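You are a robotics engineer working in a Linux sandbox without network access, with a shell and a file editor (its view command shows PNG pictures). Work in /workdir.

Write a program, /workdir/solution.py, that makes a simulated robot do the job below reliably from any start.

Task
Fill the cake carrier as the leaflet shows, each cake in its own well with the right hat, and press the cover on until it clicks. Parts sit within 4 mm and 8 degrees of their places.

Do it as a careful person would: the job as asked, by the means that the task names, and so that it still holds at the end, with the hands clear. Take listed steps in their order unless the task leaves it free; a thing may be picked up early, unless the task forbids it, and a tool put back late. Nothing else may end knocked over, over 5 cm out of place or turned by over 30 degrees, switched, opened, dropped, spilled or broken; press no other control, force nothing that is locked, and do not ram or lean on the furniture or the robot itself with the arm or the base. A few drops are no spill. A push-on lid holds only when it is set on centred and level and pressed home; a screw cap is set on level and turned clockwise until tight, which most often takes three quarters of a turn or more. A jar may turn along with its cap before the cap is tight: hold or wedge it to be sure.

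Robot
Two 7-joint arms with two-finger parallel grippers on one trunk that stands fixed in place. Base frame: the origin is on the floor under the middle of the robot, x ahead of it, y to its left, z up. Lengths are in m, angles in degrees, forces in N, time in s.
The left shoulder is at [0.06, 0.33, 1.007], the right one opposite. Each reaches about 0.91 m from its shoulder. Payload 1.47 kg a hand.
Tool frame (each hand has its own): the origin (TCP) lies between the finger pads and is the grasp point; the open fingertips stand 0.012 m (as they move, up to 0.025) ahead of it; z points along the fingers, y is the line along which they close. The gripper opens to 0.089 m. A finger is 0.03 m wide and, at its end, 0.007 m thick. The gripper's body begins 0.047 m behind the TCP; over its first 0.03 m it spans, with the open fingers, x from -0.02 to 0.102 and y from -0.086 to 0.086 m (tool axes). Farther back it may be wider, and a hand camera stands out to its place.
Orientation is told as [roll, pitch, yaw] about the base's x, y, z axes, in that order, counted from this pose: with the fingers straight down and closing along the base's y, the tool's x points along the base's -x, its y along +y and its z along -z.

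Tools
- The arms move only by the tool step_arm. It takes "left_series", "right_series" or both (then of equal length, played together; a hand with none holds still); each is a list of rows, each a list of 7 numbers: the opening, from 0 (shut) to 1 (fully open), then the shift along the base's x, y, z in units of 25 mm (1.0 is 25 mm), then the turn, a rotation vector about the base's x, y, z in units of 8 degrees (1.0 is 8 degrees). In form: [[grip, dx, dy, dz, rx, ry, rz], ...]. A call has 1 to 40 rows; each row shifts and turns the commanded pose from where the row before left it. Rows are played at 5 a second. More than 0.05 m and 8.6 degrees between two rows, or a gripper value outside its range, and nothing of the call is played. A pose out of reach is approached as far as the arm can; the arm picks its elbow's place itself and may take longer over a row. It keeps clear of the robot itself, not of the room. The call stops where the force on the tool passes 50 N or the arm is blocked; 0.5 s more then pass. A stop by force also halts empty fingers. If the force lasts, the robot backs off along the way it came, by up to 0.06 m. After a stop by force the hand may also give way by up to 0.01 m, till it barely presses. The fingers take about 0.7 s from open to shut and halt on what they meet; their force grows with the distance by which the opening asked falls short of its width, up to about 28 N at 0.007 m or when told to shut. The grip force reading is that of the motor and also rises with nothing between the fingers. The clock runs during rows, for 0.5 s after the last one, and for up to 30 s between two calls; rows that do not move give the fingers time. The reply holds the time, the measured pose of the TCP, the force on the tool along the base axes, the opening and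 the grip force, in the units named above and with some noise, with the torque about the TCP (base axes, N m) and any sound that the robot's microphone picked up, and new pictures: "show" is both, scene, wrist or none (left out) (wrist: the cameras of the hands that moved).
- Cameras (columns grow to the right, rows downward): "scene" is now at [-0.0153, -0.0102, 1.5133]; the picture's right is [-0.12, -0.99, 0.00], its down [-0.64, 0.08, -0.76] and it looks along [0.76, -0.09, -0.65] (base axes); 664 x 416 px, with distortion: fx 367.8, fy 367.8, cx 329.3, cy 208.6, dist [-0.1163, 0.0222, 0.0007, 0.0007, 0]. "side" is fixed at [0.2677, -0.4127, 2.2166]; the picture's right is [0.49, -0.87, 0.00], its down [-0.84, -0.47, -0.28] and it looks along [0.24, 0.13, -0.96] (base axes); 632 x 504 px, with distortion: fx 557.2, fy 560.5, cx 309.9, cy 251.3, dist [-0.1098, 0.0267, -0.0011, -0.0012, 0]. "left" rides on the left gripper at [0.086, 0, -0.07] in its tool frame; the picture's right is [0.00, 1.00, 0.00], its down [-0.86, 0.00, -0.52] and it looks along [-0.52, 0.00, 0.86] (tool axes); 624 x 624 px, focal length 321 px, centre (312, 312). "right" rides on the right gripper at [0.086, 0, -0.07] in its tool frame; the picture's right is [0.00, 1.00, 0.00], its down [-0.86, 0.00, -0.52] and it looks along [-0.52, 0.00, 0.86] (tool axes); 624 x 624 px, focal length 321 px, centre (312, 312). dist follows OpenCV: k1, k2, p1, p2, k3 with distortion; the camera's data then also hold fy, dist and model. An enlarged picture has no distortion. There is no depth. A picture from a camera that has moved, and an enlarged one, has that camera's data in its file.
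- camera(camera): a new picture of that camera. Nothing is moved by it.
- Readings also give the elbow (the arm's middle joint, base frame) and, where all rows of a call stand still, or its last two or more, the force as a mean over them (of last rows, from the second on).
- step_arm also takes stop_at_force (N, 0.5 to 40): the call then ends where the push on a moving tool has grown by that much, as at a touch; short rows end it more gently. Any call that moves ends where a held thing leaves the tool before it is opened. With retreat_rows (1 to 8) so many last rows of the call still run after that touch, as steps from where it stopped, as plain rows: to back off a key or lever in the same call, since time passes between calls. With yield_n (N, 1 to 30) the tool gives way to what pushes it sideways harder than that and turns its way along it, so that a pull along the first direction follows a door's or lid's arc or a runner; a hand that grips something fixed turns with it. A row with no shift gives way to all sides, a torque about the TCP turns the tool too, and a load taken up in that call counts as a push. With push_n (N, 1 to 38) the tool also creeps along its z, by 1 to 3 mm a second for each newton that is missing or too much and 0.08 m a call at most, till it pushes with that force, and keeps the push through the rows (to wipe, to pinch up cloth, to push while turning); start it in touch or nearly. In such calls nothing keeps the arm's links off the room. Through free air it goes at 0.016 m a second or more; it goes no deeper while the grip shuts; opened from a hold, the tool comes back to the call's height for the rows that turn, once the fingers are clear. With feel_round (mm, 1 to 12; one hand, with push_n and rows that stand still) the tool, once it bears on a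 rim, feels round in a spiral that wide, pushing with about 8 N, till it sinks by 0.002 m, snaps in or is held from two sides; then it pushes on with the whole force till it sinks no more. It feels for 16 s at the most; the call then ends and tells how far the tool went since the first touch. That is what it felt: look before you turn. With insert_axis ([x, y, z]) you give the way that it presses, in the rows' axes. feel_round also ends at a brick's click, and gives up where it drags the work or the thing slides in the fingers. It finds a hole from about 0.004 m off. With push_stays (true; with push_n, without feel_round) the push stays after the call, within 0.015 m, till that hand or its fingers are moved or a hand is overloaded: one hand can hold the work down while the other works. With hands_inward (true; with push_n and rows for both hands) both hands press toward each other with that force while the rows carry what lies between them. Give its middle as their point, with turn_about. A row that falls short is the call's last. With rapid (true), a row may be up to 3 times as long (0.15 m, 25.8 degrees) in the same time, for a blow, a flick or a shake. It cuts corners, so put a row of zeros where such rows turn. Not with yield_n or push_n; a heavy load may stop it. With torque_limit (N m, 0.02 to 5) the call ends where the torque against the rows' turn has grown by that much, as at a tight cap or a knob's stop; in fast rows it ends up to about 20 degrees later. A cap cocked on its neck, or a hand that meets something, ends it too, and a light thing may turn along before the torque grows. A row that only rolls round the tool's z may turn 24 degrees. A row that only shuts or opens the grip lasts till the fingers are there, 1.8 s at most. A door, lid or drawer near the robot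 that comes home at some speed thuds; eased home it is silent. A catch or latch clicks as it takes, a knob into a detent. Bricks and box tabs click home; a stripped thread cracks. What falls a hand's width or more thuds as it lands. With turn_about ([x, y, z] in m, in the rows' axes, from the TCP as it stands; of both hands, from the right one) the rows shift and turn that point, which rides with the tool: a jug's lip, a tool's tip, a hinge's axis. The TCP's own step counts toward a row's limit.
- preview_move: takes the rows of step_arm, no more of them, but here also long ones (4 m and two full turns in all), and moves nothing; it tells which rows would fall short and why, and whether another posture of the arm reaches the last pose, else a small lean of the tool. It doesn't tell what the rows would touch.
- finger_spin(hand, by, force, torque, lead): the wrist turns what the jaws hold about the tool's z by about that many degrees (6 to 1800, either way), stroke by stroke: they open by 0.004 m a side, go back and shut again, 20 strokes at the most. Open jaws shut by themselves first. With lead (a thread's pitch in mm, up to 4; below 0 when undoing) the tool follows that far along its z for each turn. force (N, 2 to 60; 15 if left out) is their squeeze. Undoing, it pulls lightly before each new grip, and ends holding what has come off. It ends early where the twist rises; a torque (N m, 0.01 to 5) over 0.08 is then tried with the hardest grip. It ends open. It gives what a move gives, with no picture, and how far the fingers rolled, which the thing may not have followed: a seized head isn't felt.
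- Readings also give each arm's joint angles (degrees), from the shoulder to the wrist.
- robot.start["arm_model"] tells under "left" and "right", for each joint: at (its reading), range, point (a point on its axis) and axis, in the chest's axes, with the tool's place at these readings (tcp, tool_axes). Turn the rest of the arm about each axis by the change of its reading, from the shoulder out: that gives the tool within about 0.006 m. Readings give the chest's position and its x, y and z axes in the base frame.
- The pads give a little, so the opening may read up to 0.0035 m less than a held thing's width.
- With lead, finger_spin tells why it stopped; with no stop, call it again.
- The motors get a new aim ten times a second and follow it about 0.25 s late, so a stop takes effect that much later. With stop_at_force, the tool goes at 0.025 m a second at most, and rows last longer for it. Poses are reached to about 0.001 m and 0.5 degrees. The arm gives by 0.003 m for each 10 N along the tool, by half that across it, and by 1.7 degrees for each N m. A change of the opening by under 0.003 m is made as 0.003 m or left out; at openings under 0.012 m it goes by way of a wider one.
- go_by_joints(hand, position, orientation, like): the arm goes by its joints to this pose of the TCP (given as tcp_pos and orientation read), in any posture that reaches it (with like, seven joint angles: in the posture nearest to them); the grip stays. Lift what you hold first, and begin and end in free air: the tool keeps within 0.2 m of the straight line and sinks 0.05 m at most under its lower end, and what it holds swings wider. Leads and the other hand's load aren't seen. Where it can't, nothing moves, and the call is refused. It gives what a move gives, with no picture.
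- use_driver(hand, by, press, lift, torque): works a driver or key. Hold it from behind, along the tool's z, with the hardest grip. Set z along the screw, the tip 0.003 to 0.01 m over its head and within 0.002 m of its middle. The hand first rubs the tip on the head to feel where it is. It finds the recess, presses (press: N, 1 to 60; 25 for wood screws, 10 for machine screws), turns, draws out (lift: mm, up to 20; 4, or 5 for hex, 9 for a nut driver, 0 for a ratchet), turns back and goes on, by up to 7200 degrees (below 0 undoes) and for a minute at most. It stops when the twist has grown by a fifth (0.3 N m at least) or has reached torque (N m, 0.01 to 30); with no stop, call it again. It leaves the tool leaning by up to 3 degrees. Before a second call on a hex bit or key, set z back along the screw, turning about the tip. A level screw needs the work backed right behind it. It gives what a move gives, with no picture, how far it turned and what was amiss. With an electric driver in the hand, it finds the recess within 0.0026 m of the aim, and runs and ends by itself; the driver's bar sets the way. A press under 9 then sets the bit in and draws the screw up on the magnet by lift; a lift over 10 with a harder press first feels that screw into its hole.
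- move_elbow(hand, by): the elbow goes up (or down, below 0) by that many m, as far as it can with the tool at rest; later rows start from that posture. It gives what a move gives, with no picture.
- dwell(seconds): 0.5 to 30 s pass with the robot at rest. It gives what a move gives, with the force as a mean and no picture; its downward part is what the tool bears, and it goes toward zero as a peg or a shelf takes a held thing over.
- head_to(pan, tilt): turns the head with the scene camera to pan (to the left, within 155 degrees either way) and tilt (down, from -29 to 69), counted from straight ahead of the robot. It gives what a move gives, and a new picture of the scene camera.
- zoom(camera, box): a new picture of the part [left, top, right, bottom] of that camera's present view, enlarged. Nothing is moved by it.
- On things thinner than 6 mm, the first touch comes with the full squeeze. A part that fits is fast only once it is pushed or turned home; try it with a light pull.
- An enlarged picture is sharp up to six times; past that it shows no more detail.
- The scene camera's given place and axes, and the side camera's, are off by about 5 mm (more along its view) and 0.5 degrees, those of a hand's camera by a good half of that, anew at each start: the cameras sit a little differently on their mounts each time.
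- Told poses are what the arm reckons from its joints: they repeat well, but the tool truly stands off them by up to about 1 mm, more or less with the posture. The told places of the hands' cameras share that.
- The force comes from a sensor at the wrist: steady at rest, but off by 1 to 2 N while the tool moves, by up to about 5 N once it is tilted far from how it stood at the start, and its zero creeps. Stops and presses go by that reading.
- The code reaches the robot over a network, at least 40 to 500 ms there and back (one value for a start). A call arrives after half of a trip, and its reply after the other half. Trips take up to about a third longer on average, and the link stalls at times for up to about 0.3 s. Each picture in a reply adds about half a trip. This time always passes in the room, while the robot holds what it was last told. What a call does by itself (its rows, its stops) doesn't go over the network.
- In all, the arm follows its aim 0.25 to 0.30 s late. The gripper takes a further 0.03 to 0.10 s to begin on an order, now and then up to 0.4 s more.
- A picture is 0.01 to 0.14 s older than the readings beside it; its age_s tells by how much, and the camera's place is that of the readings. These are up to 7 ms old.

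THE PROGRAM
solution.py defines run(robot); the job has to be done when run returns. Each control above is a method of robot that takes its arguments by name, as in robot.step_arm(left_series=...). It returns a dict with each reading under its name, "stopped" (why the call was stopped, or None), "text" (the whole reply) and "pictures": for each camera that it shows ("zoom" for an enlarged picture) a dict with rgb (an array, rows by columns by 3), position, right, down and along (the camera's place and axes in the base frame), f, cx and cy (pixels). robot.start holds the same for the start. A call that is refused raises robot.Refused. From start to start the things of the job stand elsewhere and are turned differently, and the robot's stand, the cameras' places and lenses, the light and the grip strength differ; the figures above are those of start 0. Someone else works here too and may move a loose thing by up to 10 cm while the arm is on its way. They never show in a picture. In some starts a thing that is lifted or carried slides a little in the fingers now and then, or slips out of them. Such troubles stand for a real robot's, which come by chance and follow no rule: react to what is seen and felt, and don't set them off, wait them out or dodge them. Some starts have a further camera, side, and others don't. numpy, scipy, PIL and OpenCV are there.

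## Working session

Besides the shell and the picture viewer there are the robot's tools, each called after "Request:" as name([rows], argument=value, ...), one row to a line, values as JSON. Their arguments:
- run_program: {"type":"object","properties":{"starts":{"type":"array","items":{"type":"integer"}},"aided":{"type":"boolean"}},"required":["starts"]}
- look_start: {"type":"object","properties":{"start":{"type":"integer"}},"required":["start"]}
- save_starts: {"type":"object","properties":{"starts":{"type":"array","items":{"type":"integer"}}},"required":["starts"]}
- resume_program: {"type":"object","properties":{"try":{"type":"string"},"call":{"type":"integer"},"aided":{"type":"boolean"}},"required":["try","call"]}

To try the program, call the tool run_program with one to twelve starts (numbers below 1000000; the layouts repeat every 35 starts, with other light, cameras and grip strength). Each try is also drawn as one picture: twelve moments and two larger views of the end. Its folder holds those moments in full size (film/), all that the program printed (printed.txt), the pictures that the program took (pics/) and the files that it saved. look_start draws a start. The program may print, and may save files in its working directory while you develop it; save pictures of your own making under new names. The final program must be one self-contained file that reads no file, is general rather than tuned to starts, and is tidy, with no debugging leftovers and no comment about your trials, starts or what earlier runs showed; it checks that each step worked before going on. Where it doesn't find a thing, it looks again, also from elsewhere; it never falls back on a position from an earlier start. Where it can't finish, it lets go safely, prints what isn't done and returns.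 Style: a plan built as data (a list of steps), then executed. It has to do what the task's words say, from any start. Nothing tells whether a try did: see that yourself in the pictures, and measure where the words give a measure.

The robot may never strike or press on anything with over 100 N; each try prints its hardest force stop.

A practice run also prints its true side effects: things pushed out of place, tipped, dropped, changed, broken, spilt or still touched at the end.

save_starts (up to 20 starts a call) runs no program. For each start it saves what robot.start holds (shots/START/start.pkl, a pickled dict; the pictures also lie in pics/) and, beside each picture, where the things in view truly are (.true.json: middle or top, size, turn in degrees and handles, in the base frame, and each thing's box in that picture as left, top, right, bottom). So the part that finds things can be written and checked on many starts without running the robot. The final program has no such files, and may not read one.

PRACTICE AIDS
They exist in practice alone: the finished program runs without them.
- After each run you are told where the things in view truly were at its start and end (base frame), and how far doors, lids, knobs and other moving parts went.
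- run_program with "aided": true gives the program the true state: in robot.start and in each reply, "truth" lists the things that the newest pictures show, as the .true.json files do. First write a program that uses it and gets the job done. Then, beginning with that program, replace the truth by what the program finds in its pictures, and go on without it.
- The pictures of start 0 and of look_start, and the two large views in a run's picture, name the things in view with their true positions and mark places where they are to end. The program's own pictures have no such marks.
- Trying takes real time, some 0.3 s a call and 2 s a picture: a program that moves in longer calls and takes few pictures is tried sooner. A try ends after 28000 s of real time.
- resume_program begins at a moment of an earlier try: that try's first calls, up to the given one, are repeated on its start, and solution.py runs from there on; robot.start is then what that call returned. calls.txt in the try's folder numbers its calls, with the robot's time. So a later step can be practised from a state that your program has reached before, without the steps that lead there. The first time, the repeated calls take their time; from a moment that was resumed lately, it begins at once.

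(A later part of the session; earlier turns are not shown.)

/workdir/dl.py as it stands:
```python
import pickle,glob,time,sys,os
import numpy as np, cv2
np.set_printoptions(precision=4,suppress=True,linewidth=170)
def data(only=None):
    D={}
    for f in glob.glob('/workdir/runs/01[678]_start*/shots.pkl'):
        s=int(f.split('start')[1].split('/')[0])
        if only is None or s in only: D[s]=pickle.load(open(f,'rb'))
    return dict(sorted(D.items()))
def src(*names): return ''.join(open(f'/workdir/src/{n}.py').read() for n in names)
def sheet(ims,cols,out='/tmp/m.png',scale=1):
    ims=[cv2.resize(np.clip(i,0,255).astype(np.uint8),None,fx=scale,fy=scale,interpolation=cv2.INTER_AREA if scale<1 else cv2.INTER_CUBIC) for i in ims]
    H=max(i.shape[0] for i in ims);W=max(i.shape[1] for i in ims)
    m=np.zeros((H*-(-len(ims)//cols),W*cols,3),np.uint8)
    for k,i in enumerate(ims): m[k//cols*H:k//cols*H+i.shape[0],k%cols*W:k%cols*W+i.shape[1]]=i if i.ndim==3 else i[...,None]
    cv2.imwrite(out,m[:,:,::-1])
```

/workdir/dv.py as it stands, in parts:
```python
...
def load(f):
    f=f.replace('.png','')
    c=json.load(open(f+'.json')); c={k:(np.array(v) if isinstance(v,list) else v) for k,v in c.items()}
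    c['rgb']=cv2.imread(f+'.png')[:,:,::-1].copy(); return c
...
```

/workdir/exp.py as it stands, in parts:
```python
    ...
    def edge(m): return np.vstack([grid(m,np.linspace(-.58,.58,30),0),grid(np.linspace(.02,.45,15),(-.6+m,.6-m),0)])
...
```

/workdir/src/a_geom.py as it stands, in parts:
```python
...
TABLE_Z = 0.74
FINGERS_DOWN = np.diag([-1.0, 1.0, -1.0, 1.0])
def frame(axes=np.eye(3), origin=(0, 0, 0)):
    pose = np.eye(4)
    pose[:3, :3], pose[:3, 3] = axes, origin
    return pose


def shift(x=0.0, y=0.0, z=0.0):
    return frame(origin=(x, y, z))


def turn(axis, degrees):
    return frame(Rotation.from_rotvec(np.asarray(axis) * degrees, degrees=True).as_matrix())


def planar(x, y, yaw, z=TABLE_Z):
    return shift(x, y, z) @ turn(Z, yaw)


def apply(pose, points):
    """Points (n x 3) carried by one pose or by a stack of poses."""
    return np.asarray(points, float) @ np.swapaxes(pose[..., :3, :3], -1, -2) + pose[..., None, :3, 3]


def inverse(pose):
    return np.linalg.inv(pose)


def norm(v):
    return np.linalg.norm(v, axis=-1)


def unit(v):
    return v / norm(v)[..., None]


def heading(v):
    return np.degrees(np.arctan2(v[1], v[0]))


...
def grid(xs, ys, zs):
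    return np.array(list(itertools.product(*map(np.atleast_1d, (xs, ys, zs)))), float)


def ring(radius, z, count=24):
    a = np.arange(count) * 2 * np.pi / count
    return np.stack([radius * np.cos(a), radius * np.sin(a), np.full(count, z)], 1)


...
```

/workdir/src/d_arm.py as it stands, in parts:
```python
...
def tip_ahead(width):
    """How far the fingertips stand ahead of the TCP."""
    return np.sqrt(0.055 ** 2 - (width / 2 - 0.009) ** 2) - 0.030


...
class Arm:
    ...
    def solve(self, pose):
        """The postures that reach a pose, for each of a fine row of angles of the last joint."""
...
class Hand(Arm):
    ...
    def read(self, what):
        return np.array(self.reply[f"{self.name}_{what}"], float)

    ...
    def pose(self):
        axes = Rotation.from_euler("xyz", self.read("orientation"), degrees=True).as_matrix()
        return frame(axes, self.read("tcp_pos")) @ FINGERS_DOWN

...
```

```bash
cd /workdir/src && cat > b_view.py <<'EOF'

# ---------------------------------------------------------------- pictures

# Ranges of log(red / green), of log(blue / green) and of brightness, and the softness of the first two.
COLOURS = {
    "wood": ((0.05, 0.4), (-0.7, -0.24), (60, 999), 0.07),
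    "block": ((0.19, 0.32), (-0.6, -0.3), (90, 999), 0.035),
    "teal": ((-9, -0.25), (-0.42, 0.1), (20, 999), 0.12),
    "white": ((-0.1, 0.07), (-0.21, 0.12), (80, 999), 0.04),
    "cream": ((-0.02, 0.135), (-0.45, -0.1), (110, 999), 0.03),
    "dark": ((-9, 9), (-9, 9), (-99, 75), 0.1),
    "chocolate": ((0.1, 0.62), (-0.8, -0.1), (-99, 85), 0.06),
    "red velvet": ((0.72, 9), (-0.8, 0.25), (20, 999), 0.15),
    "lemon": ((0.0, 0.65), (-9, -0.68), (60, 999), 0.12),
    "pink": ((0.3, 0.95), (-0.08, 0.6), (45, 999), 0.1),
    "green": ((-9, -0.15), (-9, -0.42), (25, 999), 0.12),
    "blue": ((-9, -0.08), (0.15, 9), (25, 999), 0.1),
}


def within(value, limits, soft):
    return np.clip(np.minimum(value - limits[0], limits[1] - value) / (2 * soft) + 0.5, 0, 1)


def likeness(rgb, colour):
    """How well colours match a named one, from 0 to 1."""
    redness, blueness, brightness, soft = COLOURS[colour]
    r, g, b = np.moveaxis(rgb + 8, -1, 0)
    return (within(np.log(r / g), redness, soft) * within(np.log(b / g), blueness, soft)
            * within(np.maximum(np.maximum(r, g), b) - 8, brightness, 20))


def wood_gains(picture):
    """The gains that give the table top its standard colour."""
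    pixels = np.asarray(picture["rgb"], np.float32)[::4, ::4].reshape(-1, 3)
    pixels = pixels[pixels[:, 1] > 60]
    warmth = (pixels[:, 0] - pixels[:, 2]) / (pixels[:, 0] + pixels[:, 2])
    level = np.percentile(warmth, 88)
    for _ in range(4):
        wood = np.abs(warmth - level) < 0.05
        level = np.median(warmth[wood])
    return np.float32((170, 142, 92)) / np.median(pixels[wood], 0)


def sample(image, pixels):
    at = np.clip(pixels - 0.5, -10, 5000).astype(np.float32)
    return cv2.remap(image, at[..., 0], at[..., 1], cv2.INTER_LINEAR)


class View:
    """A colour-corrected picture with its camera and a mask of where it shows the room."""

    def __init__(self, picture, gains, correction=np.eye(4)):
        self.rgb = np.asarray(picture["rgb"], np.float32) * gains
        axes = np.array([picture[name] for name in ("right", "down", "along")]).T
        self.pose = correction @ frame(axes, picture["position"])
        self.eye = self.pose[:3, 3]
        self.focal = np.array([picture["f"], picture.get("fy", picture["f"])])
        self.centre = np.array([picture["cx"], picture["cy"]])
        self.dist = picture.get("dist")
        self.open = np.ones(self.rgb.shape[:2], np.float32)
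        self.maps = {}

    def project(self, points):
        local = (points - self.eye) @ self.pose[:3, :3]
        xy = local[..., :2] / np.maximum(local[..., 2:], 1e-4)
        if self.dist is not None:
            r2 = np.minimum((xy ** 2).sum(-1, keepdims=True), 2.0)
            xy = xy * (1 + self.dist[0] * r2 + self.dist[1] * r2 ** 2)
        return xy * self.focal + self.centre

    def hide(self, points):
        """Mask out what a convex body covers."""
        pixels = np.clip(self.project(points), -3000, 3000).astype(np.int32)
        cv2.fillConvexPoly(self.open, cv2.convexHull(pixels), 0)

    def colour(self, name):
        if name not in self.maps:
            self.maps[name] = likeness(self.rgb, name)
        return self.maps[name]


def sweep(views, probes, centre, half, cell, yaws):
    """Slide and turn probes (colour, weight, points) over the table; gives score, yaw and place for each cell."""
    reach = int(max(norm(points[:, :2]).max() for _, _, points in probes) / cell) + 2
    nx, ny = (2 * int(h / cell) + 1 for h in half)
    xs = centre[0] + (np.arange(nx + 2 * reach) - reach - nx // 2) * cell
    ys = centre[1] + (np.arange(ny + 2 * reach) - reach - ny // 2) * cell
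    plane = np.stack([*np.meshgrid(xs, ys, indexing="ij"), np.zeros((len(xs), len(ys)))], -1)
    probes = [(name, weight, points, np.round(points[:, 2] / cell) * cell) for name, weight, points in probes]
    layers = {}
    for z in {z for *_, heights in probes for z in heights}:
        pixels = [view.project(plane + Z * (TABLE_Z + z)) for view in views]
        seen = [sample(view.open, at) for view, at in zip(views, pixels)]
        for name in {name for name, *_, heights in probes if z in heights}:
            total = sum(sample(view.colour(name), at) * s for view, at, s in zip(views, pixels, seen))
            layers[name, z] = total / np.maximum(sum(seen), 1)
    best, best_yaw = np.full((nx, ny), -9, np.float32), np.zeros((nx, ny))
    for yaw in yaws:
        score = np.zeros((nx, ny), np.float32)
        for name, weight, points, heights in probes:
            cells = np.rint(apply(turn(Z, yaw), points)[:, :2] / cell).astype(int) + reach
            part = np.zeros_like(score)
            for (i, j), z in zip(cells, heights):
                part += layers[name, z][i:i + nx, j:j + ny]
            score += part * (weight / len(points))
        best_yaw[score > best] = yaw
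        best = np.maximum(best, score)
    return best, best_yaw, plane[reach:-reach, reach:-reach, :2]


@dataclass
class Edge:
    """The border of a colour: the outline of convex points, or (with a side) a loop through them.

    With normals, only the stretches whose surface faces the camera count.
    """
    colour: str
    points: np.ndarray
    normals: np.ndarray = None
    side: int = 0

    def trace(self, view, pose):
        """Points along the border as the view shows it, and the picture's directions out of the colour."""
        placed = apply(pose, self.points)
        pixels = view.project(placed)
        a = np.arange(len(pixels)) if self.side else cv2.convexHull(np.float32(pixels), returnPoints=False)[:, 0]
        b = np.roll(a, -1)
        lengths = norm(pixels[b] - pixels[a]) + 1e-9
        if self.normals is not None:
            facing = (unit(view.eye - placed) * (self.normals @ pose[:3, :3].T)).sum(1)
            lengths *= facing[a] + facing[b] > (0.2 if self.side else -0.3)
        ends = np.cumsum(lengths)
        count = int(min(ends[-1] / 3, 100))
        along = (np.arange(count) + 0.5) * ends[-1] / max(count, 1)
        k = np.searchsorted(ends, along)
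        rest = ((ends[k] - along) / lengths[k])[:, None]
        way = (pixels[b] - pixels[a])[k] / lengths[k, None]
        points = rest * self.points[a[k]] + (1 - rest) * self.points[b[k]]
        return points, way[:, ::-1] * (1, -1) * (self.side or 1)

    def match(self, view, pose, reach):
        """For each visible point: the point, its direction, where its border is (NaN if nowhere), metres a pixel."""
        points, out = self.trace(view, pose)
        pixels = view.project(apply(pose, points))
        if len(points):
            shown = sample(view.open, pixels[:, None] + out[:, None] * np.c_[[-2, 2]]).min(1) > 0.99
            points, out, pixels = points[shown], out[shown], pixels[shown]
        if not len(points):
            return None
        scale = norm(apply(pose, points) - view.eye) / view.focal[0]
        span = int(max(reach / scale.mean(), 2)) + 3
        offsets = np.arange(-span, span + 1.0)
        rgb = sample(view.rgb, pixels[:, None] + out[:, None] * offsets[:, None])
        inside = likeness(rgb, self.colour)
        falls = np.maximum(inside[:, :-4], inside[:, 1:-3]) - np.minimum(inside[:, 3:-1], inside[:, 4:])
        contrast = norm(rgb[:, 2:] - rgb[:, :-2])
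        strength = np.sqrt(contrast[:, 1:-1]) * np.maximum(falls, 0) * (1 - 0.4 * np.abs(offsets[2:-2]) / span)
        rows, best = np.arange(len(points)), strength.argmax(1)
        before, peak, after = (contrast[rows, best + i] for i in range(3))
        fine = np.clip((after - before) / np.maximum(2 * (2 * peak - before - after), 1e-3), -0.7, 0.7)
        found = np.where((falls[rows, best] > 0.25) & (peak > 8), offsets[best + 2] + fine, np.nan)
        return points, out, (pixels * out).sum(1) + found, scale


def fit(views, edges, pose, slack, axes=np.eye(3), reaches=(0.006, 0.004, 0.002, 0.001)):
    """Move a pose until its edges lie on those in the pictures; gives the pose and the share of edges found.

    slack says how far it may go: along three axes (m) and about them (degrees).
    """
    def moved(step):
        step = step * slack
        spin = Rotation.from_rotvec(axes @ step[3:], degrees=True).as_matrix()
        return frame(spin @ pose[:3, :3], pose[:3, 3] + axes @ step[:3])

    def misses(step):
        at = moved(step)
        return np.concatenate([((view.project(apply(at, points)) * out).sum(1) - border) * scale
                               for view, points, out, border, scale in matches])

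    step, share = np.zeros(6), 0.0
    for reach in reaches:
        found = [(view, edge.match(view, moved(step), reach)) for view in views for edge in edges]
        matches = [(view, *match) for view, match in found if match]
        if not matches:
            return pose, 0.0
        noise = np.concatenate([match[-1] for match in matches]) + 0.0003
        for tolerance in np.geomspace(reach, reach / 3, 4):
            miss = misses(step)
            good = np.isfinite(miss)
            slopes = np.stack([(misses(step + 0.01 * one) - miss) / 0.01 for one in np.eye(6)], 1)[good]
            weights = (1 / (1 + (miss / np.maximum(tolerance, noise / 2)) ** 2) ** 2 / noise ** 2)[good]
            normal = slopes.T * weights
            step -= np.linalg.solve(normal @ slopes + np.eye(6), normal @ miss[good] + step)
        share = np.mean(np.abs(np.nan_to_num(misses(step), nan=1.0)) < 1.2 * noise)
    return moved(step), share
EOF
cd /workdir && cat >> dl.py <<'EOF'
def draw(v,edges,pose,im=None,col=(255,0,255),match=None):
    import __main__ as M
    im=np.ascontiguousarray(np.clip(v.rgb,0,255).astype(np.uint8)) if im is None else im
    for e in edges:
        p,o=e.trace(v,pose)
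        if len(p):
            for u in v.project(M.apply(pose,p)):
                if 0<=u[0]<im.shape[1] and 0<=u[1]<im.shape[0]: im[int(u[1]),int(u[0])]=col
    return im
def crop(v,im,P,rad,size=300):
    u=v.project(np.array(P,float)); k=rad*v.focal[0]/np.linalg.norm(P-v.eye)
    A=np.array([[size/2/k,0,size/2-(u[0]-.5)*size/2/k],[0,size/2/k,size/2-(u[1]-.5)*size/2/k]])
    return cv2.warpAffine(im,A,(size,size),flags=cv2.INTER_NEAREST if k<size/4 else cv2.INTER_AREA)
EOF
cat > t3.py <<'EOF'
from dl import *
exec(src('a_geom','b_view','d_arm'))
D=data(); ims=[]; res=[]
def pads(w,P):
    th,xw,ch,dz,ln=P; tip=tip_ahead(w)+dz
    side=np.vstack([grid((-xw+ch,xw-ch),(w/2,w/2+th),tip),grid((-xw,xw),(w/2,w/2+th),(tip-ch,tip-ln))])
    return [Edge('dark',side*(1,s,1)) for s in(1,-1)]
P=(0.0065,0.015,0.002,0,0.036)
for s,d in D.items():
  for hand in('left','right'):
    o=[]
    for sh in d['shots']:
        if sh['hand']!=hand or sh['tag'] not in('insert','base','hat','cover','cake'): continue
        v=View(sh['pic'],wood_gains(sh['pic'])); E=pads(sh['width'],P)
        p,q=fit([v],E,sh['pose'],(.004,.004,.004,.3,.3,.3),sh['pose'][:3,:3])
        dlt=inverse(sh['pose'])@p; o.append([*dlt[:3,3]*1000,*Rotation.from_matrix(dlt[:3,:3]).as_rotvec(degrees=True),q])
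    o=np.array(o); res.append(o.mean(0)); 
    if s<4: print(s,hand,o.mean(0).round(2),o.std(0).round(2))
    if s in(0,5) : 
        im=draw(v,E,p); ims+=[crop(v,im,apply(p,[[0,y*.047,0]])[0],.03,450) for y in(-1,1)]
print(np.mean(res,0),np.std(res,0))
sheet(ims,4)
EOF
python3 t3.py
```

```text
0 left [ 0.27 -3.48  3.32 -0.12  0.01  0.07  0.53] [0.12 0.02 0.04 0.11 0.01 0.08 0.02]
0 right [-0.66 -1.86  0.18 -0.15  0.02  0.14  0.52] [0.2  0.75 0.49 0.05 0.01 0.05 0.08]
1 left [ 1.31 -1.33 -4.91 -0.17 -0.02  0.09  0.58] [0.7  0.1  0.06 0.17 0.04 0.09 0.02]
1 right [ 0.59 -1.85 -2.91 -0.02  0.01 -0.    0.5 ] [0.82 0.24 0.83 0.03 0.02 0.04 0.12]
2 left [ 5.52  0.38 -4.57 -0.11 -0.    0.06  0.57] [0.43 0.04 0.08 0.07 0.01 0.05 0.01]
2 right [-0.19 -3.86  4.   -0.14  0.01  0.07  0.56] [0.57 0.58 1.23 0.13 0.01 0.06 0.1 ]
3 left [ 6.12 -0.57 -7.98 -0.03 -0.02  0.05  0.52] [0.1  0.41 0.2  0.05 0.01 0.   0.03]
3 right [ 2.12 -3.09 -5.2  -0.2  -0.02  0.14  0.59] [0.27 0.15 0.13 0.07 0.02 0.02 0.15]
[ 1.8783 -0.6362 -2.3873 -0.0639 -0.0105  0.0418  0.5423] [2.7437 2.5347 2.9093 0.1017 0.0247 0.0663 0.0491]
```

View /tmp/m.png

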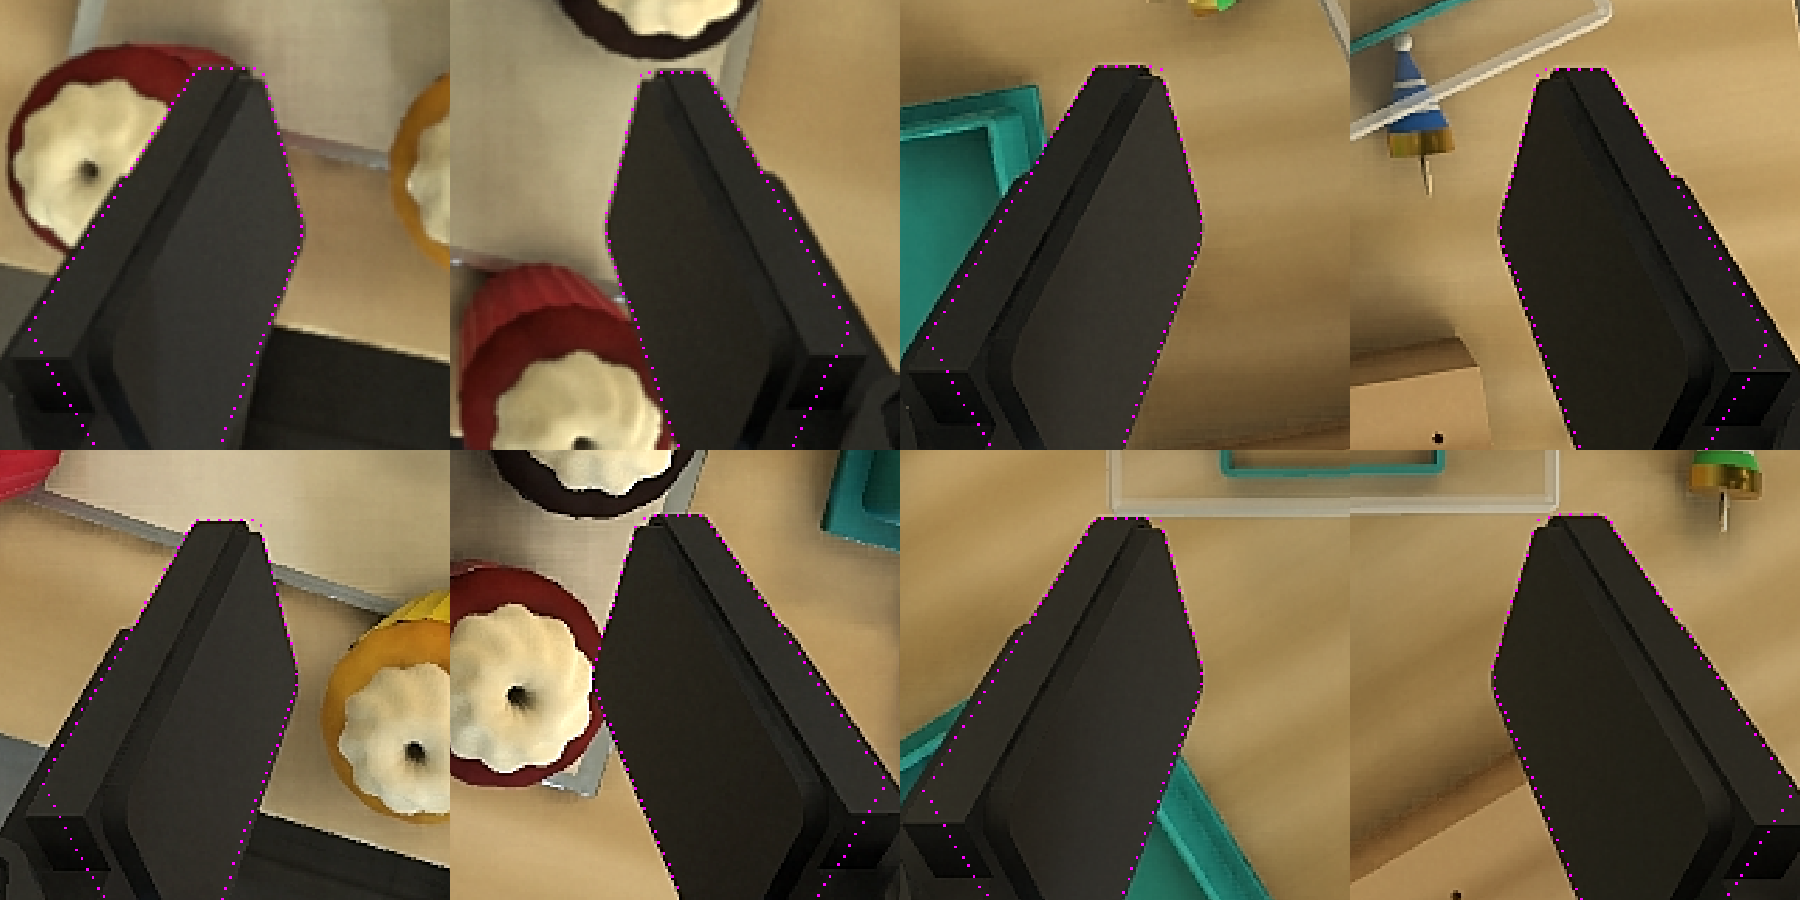

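```bash
cd /workdir && cat > t4.py <<'EOF'
from dl import *
exec(src('a_geom','b_view','d_arm'))
from scipy.optimize import minimize
D=data()
def pads(w,P):
    th,xw,ch,dz=P; tip=tip_ahead(w)+dz; h=w/2
    side=np.array([(-xw,h,tip-.034),(-xw,h,tip-ch),(-xw+ch,h,tip),(xw-ch,h,tip),(xw,h+.002,tip),(xw,h+th,tip),(xw,h+th,tip-.016)])
    return [Edge('dark',side*(1,s,1)) for s in(1,-1)]
def cal(d,hand,P,tags=('insert','base','hat','cover','cake','s0','s1','s2','s3')):
    vs=[]
    for sh in d['shots']:
        if sh['hand']==hand and sh['tag'] in tags: vs.append(View(sh['pic'],wood_gains(sh['pic']),inverse(sh['pose']))); w=sh['width']
    E=pads(w,P)
    p,q=fit(vs,E,np.eye(4),(.004,.004,.004,.3,.3,.3),reaches=(.01,.006,.003,.0015,.001))
    return p,q,vs,E
P=(0.0062,0.015,0.0015,0)
res=[];seg=[]
for s,d in D.items():
  for hand in('left','right'):
    p,q,vs,E=cal(d,hand,P); p2=cal(d,hand,P,('s0','s1','s2','s3'))[0]
    res.append([*p[:3,3]*1000,*Rotation.from_matrix(p[:3,:3]).as_rotvec(degrees=True),q,*(p2-p)[:3,3]*1000])
    for v in vs:
        for e in E:
            pts,out,border,scale=e.match(v,p,.001); r=(border-(v.project(apply(p,pts))*out).sum(1))*scale*1000
            seg+=[(*np.abs(a[1:2]),a[0],a[2],x) for a,x in zip(pts,r) if np.isfinite(x)]
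print(np.mean(res,0),np.std(res,0),sep='\n')
seg=np.array(seg); y,x,z,r=seg.T; tip=tip_ahead(.0888); y=y-.0444; z=tip-z
for n,m in dict(far1=(x<-.0149)&(z>.02),far2=(x<-.0149)&(z<.02)&(z>.003),tip1=(y<2e-4)&(z<2e-4)&(x<0)&(x>-.012),tip2=(y<2e-4)&(z<2e-4)&(x>0)&(x<.012),top=(y>.0025)&(y<.0055)&(z<2e-4),outer=(y>.006)&(z>.002)&(z<.015)&(x>.0149)).items(): print(n,m.sum(),np.median(r[m]).round(3),r[m].std().round(3))
EOF
python3 t4.py
```

```text
[ 0.901  -0.5286 -2.5499 -0.0391  0.0583  0.0395  0.4019  0.1806 -0.0808 -0.0515]
[2.6577 2.5579 2.843  0.1247 0.0321 0.1135 0.064  0.8152 0.4857 0.5648]
far1 2269 0.05 0.491
far2 3186 0.058 0.499
tip1 1697 0.113 0.482
tip2 1712 0.132 0.465
top 741 -0.371 0.435
outer 2389 0.868 0.421
```

```bash
cd /workdir && python3 - <<'EOF'
from dl import *
exec(src('a_geom','b_view','d_arm'))
D=data(); r=[]
for s,d in D.items():
    for sh in d['shots']:
        v=View(sh['pic'],1,inverse(sh['pose'])); r.append([*v.eye*1000,*Rotation.from_matrix(v.pose[:3,:3]).as_euler('zxy',degrees=True)])
print(np.mean(r,0),np.std(r,0))
EOF
sed -i 's/P=(0.0062,0.015,0.0015,0)/P=(0.0072,0.015,0.0015,0)/; s/(xw,h+.002,tip),(xw,h+th,tip)/(xw,h+.002,tip-.0004),(xw,h+th,tip-.0004)/' t4.py; sed -i 's/^    res.append/    if q<.45 or norm((p2-p)[:3,3])>.0007: print(s,hand,p[:3,3]*1000,q,(p2-p)[:3,3]*1000)\n    res.append/' t4.py;  python3 t4.py
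```

```text
[ 86.1495  -0.5342 -70.8749  90.0115  -0.0162 -31.1335] [1.2622 0.6206 0.5529 0.0986 0.1036 0.1033]
0 right [-1.8908 -1.1655 -0.4287] 0.3575 [ 0.0242  0.1471 -0.2574]
5 right [ 2.6472  1.382  -4.0215] 0.3675 [ 0.1534  0.0301 -0.0111]
6 right [-2.5706 -0.3069 -1.7406] 0.41 [-0.1735  1.0986  0.5319]
7 left [ 3.4516  1.6849 -0.044 ] 0.45375 [-0.6097 -0.6228  0.1163]
7 right [-2.0026 -6.3885 -3.0662] 0.32416666666666666 [-0.1888 -0.0158  0.7557]
11 right [ 1.4307  0.1038 -2.5142] 0.31583333333333335 [ 1.3236 -0.4455 -0.6466]
13 left [-0.0331  1.9688 -1.5005] 0.53 [-0.4742 -0.5741  0.4769]
13 right [ 1.0817 -1.1848 -4.1079] 0.405 [-0.1549 -0.8795  0.6625]
18 left [ 1.0499  1.528  -5.3701] 0.40875 [ 0.0962 -0.1938  0.2429]
18 right [-4.021  -4.2361  2.3222] 0.36333333333333334 [-0.1259  0.0886  0.0745]
[ 0.5864 -0.5213 -2.3738 -0.0154  0.034  -0.008   0.4728 -0.01   -0.0758  0.0961]
[2.6846 2.551  2.8325 0.1384 0.0448 0.1423 0.0739 0.3279 0.3389 0.3112]
far1 2196 0.008 0.467
far2 3101 0.008 0.471
tip1 1644 0.055 0.492
tip2 1665 0.072 0.466
top 0 nan nan
outer 2461 0.067 0.449
numpy/_core/fromnumeric.py:3860: RuntimeWarning: Mean of empty slice.
  return _methods._mean(a, axis=axis, dtype=dtype,
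numpy/_core/_methods.py:144: RuntimeWarning: invalid value encountered in scalar divide
  ret = ret.dtype.type(ret / rcount)
numpy/_core/_methods.py:222: RuntimeWarning: Degrees of freedom <= 0 for slice
  ret = _var(a, axis=axis, dtype=dtype, out=out, ddof=ddof,
numpy/_core/_methods.py:180: RuntimeWarning: invalid value encountered in divide
  arrmean = um.true_divide(arrmean, div, out=arrmean,
numpy/_core/_methods.py:214: RuntimeWarning: invalid value encountered in scalar divide
  ret = ret.dtype.type(ret / rcount)
```

```bash
cd /workdir && python3 - <<'EOF'
from dl import *
exec(src('a_geom','b_view','d_arm'))
r=[]
for s in range(20):
    d=pickle.load(open(f'shots/{s}/start.pkl','rb'))
    for h in('left','right'):
        P=frame(Rotation.from_euler('xyz',d[h+'_orientation'],degrees=True).as_matrix(),d[h+'_tcp_pos'])@FINGERS_DOWN
        v=View(d['pictures'][h],1,inverse(P)); r.append([*v.eye*1000,*Rotation.from_matrix(v.pose[:3,:3]).as_euler('zxy',degrees=True)])
print(np.mean(r,0),np.std(r,0)); print(v.pose)
for sh in data([0])[0]['shots']:
    v=View(sh['pic'],1,inverse(sh['pose'])); print(sh['tag'],v.eye*1000,Rotation.from_matrix(v.pose[:3,:3]).as_euler('zxy',degrees=True))
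EOF
```

```text
[ 86.2888  -0.3624 -70.9823  90.0065   0.0166 -31.1438] [1.2298 0.1828 0.4943 0.0578 0.0545 0.0617]
[[ 0.0005 -0.856  -0.5168  0.0851]
 [ 1.      0.0004  0.0003 -0.0005]
 [ 0.     -0.5168  0.8561 -0.0704]
 [ 0.      0.      0.      1.    ]]
s0 [ 84.8577  -1.0812 -70.79  ] [ 89.9217  -0.15   -31.081 ]
s1 [ 87.833   -0.0287 -71.8211] [ 90.1525   0.0533 -31.0989]
s2 [ 87.2123  -0.8016 -71.6582] [ 90.13    -0.1146 -31.0857]
leaf [ 87.2199  -1.0012 -71.649 ] [ 90.1187  -0.113  -31.0913]
s3 [ 85.3051   0.4045 -70.5436] [ 90.0746   0.0676 -31.0842]
base [ 85.2894  -0.941  -70.8678] [ 90.0955  -0.0193 -31.0378]
hat [ 85.0876  -3.153  -69.418 ] [ 90.1083  -0.2392 -31.1323]
hat zoom [ 85.1483  -3.2752 -69.381 ] [ 90.1318  -0.2581 -31.1209]
hat [ 85.2291  -1.2473 -70.3572] [ 90.0969   0.0274 -31.0397]
hat zoom [ 85.3392  -1.4306 -70.2917] [ 90.0662   0.0176 -31.0558]
cover [ 85.0115  -0.6762 -70.3646] [ 90.1261  -0.0499 -31.1312]
insert [ 87.412   -0.5391 -71.1798] [ 90.1077  -0.0465 -31.1453]
cake [ 87.6166  -0.4971 -71.2503] [ 90.1011  -0.0695 -31.1438]
cake zoom [ 87.6994  -0.4711 -71.2006] [ 90.1011  -0.0743 -31.1502]
```

```bash
cd /workdir
cat >> dl.py <<'EOF'
def fixed(only=None):
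    import __main__ as M
    Mt={}
    for h in('left','right'):
        L=[]
        for s in range(20):
            d=pickle.load(open(f'/workdir/shots/{s}/start.pkl','rb'))
            P=M.frame(M.Rotation.from_euler('xyz',d[h+'_orientation'],degrees=True).as_matrix(),d[h+'_tcp_pos'])@M.FINGERS_DOWN
            L.append(M.View(d['pictures'][h],1,M.inverse(P)).pose)
        Mt[h]=np.mean(L,0)
    D=data(only)
    for d in D.values():
        for sh in d['shots']: sh['pose']=M.View(sh['pic'],1).pose@M.inverse(Mt[sh['hand']])
    return D
EOF
sed -i 's/D=data()/D=fixed()/' t4.py; python3 t4.py 2>/dev/null
cat > src/c_things.py <<'EOF'

# ---------------------------------------------------------------- the things: shapes and looks

FLAVOURS = ("chocolate", "red velvet", "lemon")
HAT_COLOURS = ("pink", "green", "blue")
FLOOR = 0.004
WELLS = grid((-0.075, 0, 0.075), (-0.0405, 0.0405), 0)
CAKE_TOP = 0.046
HAT_LYING = shift(0, 0, 0.0145) @ turn(Y, 103.3)


def corners(a, b, zs):
    return grid((-a, a), (-b, b), zs)


def radial(lift=0.0):
    return unit(ring(1, lift))


def cone_radius(z):
    return 0.0125 - (z - 0.010) * 0.375


def ball(centre, radius):
    return np.vstack([ring(radius * np.cos(a), radius * np.sin(a), 16) for a in np.linspace(-1.4, 1.4, 9)]) + centre


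def edges_of(kind, colour=None):
    if kind == "base":
        return [Edge("teal", np.vstack([corners(0.126, 0.09, (0, FLOOR)), corners(0.117, 0.081, 0.022)]))]
    if kind == "insert":
        wells = [Edge("white", ring(0.024, z) + well, radial() * way, 1)
                 for well in WELLS for z, way in ((0.020, 1), (0.016, -1))]
        return wells + [Edge("white", corners(0.114, 0.078, (0.016, 0.020)))]
    if kind == "cover":
        bars = [(0.121, 0.123), (-0.087, 0.087)], [(-0.123, 0.123), (0.085, 0.087)]
        return [Edge("teal", grid(*bar, (0, 0.005)) * (way, way, 1)) for bar in bars for way in (1, -1)] + [
            Edge("teal", corners(0.06, 0.008, (0.130, 0.142)))]
    if kind == "cake":
        body = [(0.019, 0), (0.0248, 0.026), (0.0255, 0.029), (0.024, 0.033)]
        return [Edge(colour, np.vstack([ring(r, z, 32) for r, z in body])),
                Edge("cream", ring(0.0022, 0.0435), None, 1)]
    if kind == "hat":
        flank = radial(0.375)
        stripes = ((0.010, 1), (0.0175, -1), (0.0195, 1), (0.027, -1), (0.029, 1))
        cone = np.vstack([ring(cone_radius(z), z) for z in (0.010, 0.038)])
        return [Edge(colour, ring(cone_radius(z), z), flank, -side) for z, side in stripes] + [
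            Edge(colour, cone, np.vstack([flank, flank])), Edge("white", ball(Z * 0.043, 0.004))]
EOF
cat > t5.py <<'EOF'
from dl import *
exec(src('a_geom','b_view','c_things','d_arm'))
D=fixed()
exec(open('t4.py').read().split('D=fixed()')[1].split('res=[]')[0])
def prep(d,bias=(0,0,0)):
    C={h:cal(d,h,P)[0]@shift(*bias) for h in('left','right')}
    G={h:np.mean([wood_gains(sh['pic']) for sh in d['shots'] if sh['hand']==h and sh['tag'][0]=='s'],0) for h in C}
    for sh in d['shots']:
        T=sh['pose']; v=sh['v']=View(sh['pic'],G[sh['hand']],T@inverse(C[sh['hand']])@inverse(T))
        w=sh['width']/2; tip=tip_ahead(2*w)
        for s in(1,-1):
            v.hide(apply(T,grid((-.017,.017),(s*(w-.001),s*(w+.014)),(tip+.001,tip-.05))))
            v.hide(apply(T,np.vstack([grid((-.017,.022),(s*(w+.001),s*(w+.03)),tip-.037),grid((-.017,.022),(s*.012,s*.1),-.058)])))
        v.hide(apply(T,grid((-.03,.027),(-.1,.1),(-.046,-.06))))
def tpose(t): return planar(*t['centre'][:2],t['yaw'],t['centre'][2]-t['size'][2]/2)
if __name__=='__main__' and 't5' in sys.argv[0]:
  ims=[]
  for s in (0,5,8):
    d=D[s]; prep(d)
    for tag,rad in(('base',.16),('insert',.14),('cover',.15),('cake zoom',.04)):
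        sh=[x for x in d['shots'] if x['tag']==tag][0]; v=sh['v']; k=tag.split()[0]
        t=[t for t in d['truth'] if k in t['name']][0]; col=t['name'].split(' bite')[0]
        E=edges_of(k,col); p,q=fit([v],E,tpose(t),(.005,.005,.003,.01,.01,2))
        print(s,k,(p-tpose(t))[:3,3]*1000,round(heading(p[:,0])-t['yaw'],2),round(q,2))
        im=draw(v,E,p); im[v.open==0]//=2; ims.append(crop(v,im,np.array(t['centre'])-[0,0,.04*(k=='cover')],rad,480))
  sheet(ims,4)
EOF
python3 t5.py
```

```text
18 left [ 1.0665  1.8134 -5.4503] 0.405 [-0.0272 -0.0216  0.0137]
[ 0.6427 -0.4606 -2.3678 -0.0098  0.0375  0.025   0.5224  0.0162 -0.0112 -0.0196]
[2.6957 2.5376 2.8645 0.1304 0.0766 0.109  0.0405 0.0577 0.0469 0.0829]
far1 2230 -0.005 0.107
far2 3137 -0.007 0.126
tip1 1653 0.052 0.167
tip2 1676 0.072 0.133
top 0 nan nan
outer 2505 0.042 0.115
0 base [ 0.2081 -0.2828 -3.4543] -0.32 1.0
0 insert [-0.0437  0.2567 -4.3266] -0.29 0.92
0 cover [-0.0564 -0.0057 -0.607 ] -0.15 0.9
0 cake [ 0.7251 -0.473   2.2044] -0.48 0.98
5 base [ 0.1106  0.7705 -2.4699] -0.53 0.99
5 insert [-0.2393  0.7505 -4.3684] 0.1 0.85
5 cover [-0.8517  0.7644 -0.9302] -0.41 0.91
5 cake [-0.2812  0.4183  2.1517] -0.17 0.91
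8 base [-0.083  -1.2448 -4.3359] 0.34 0.86
8 insert [ 0.2957 -0.6503 -4.4423] -0.22 0.88
8 cover [-1.0614 -1.558  -0.4254] -0.11 0.86
8 cake [ 0.304  -0.8948  2.2198] 0.07 0.91
```

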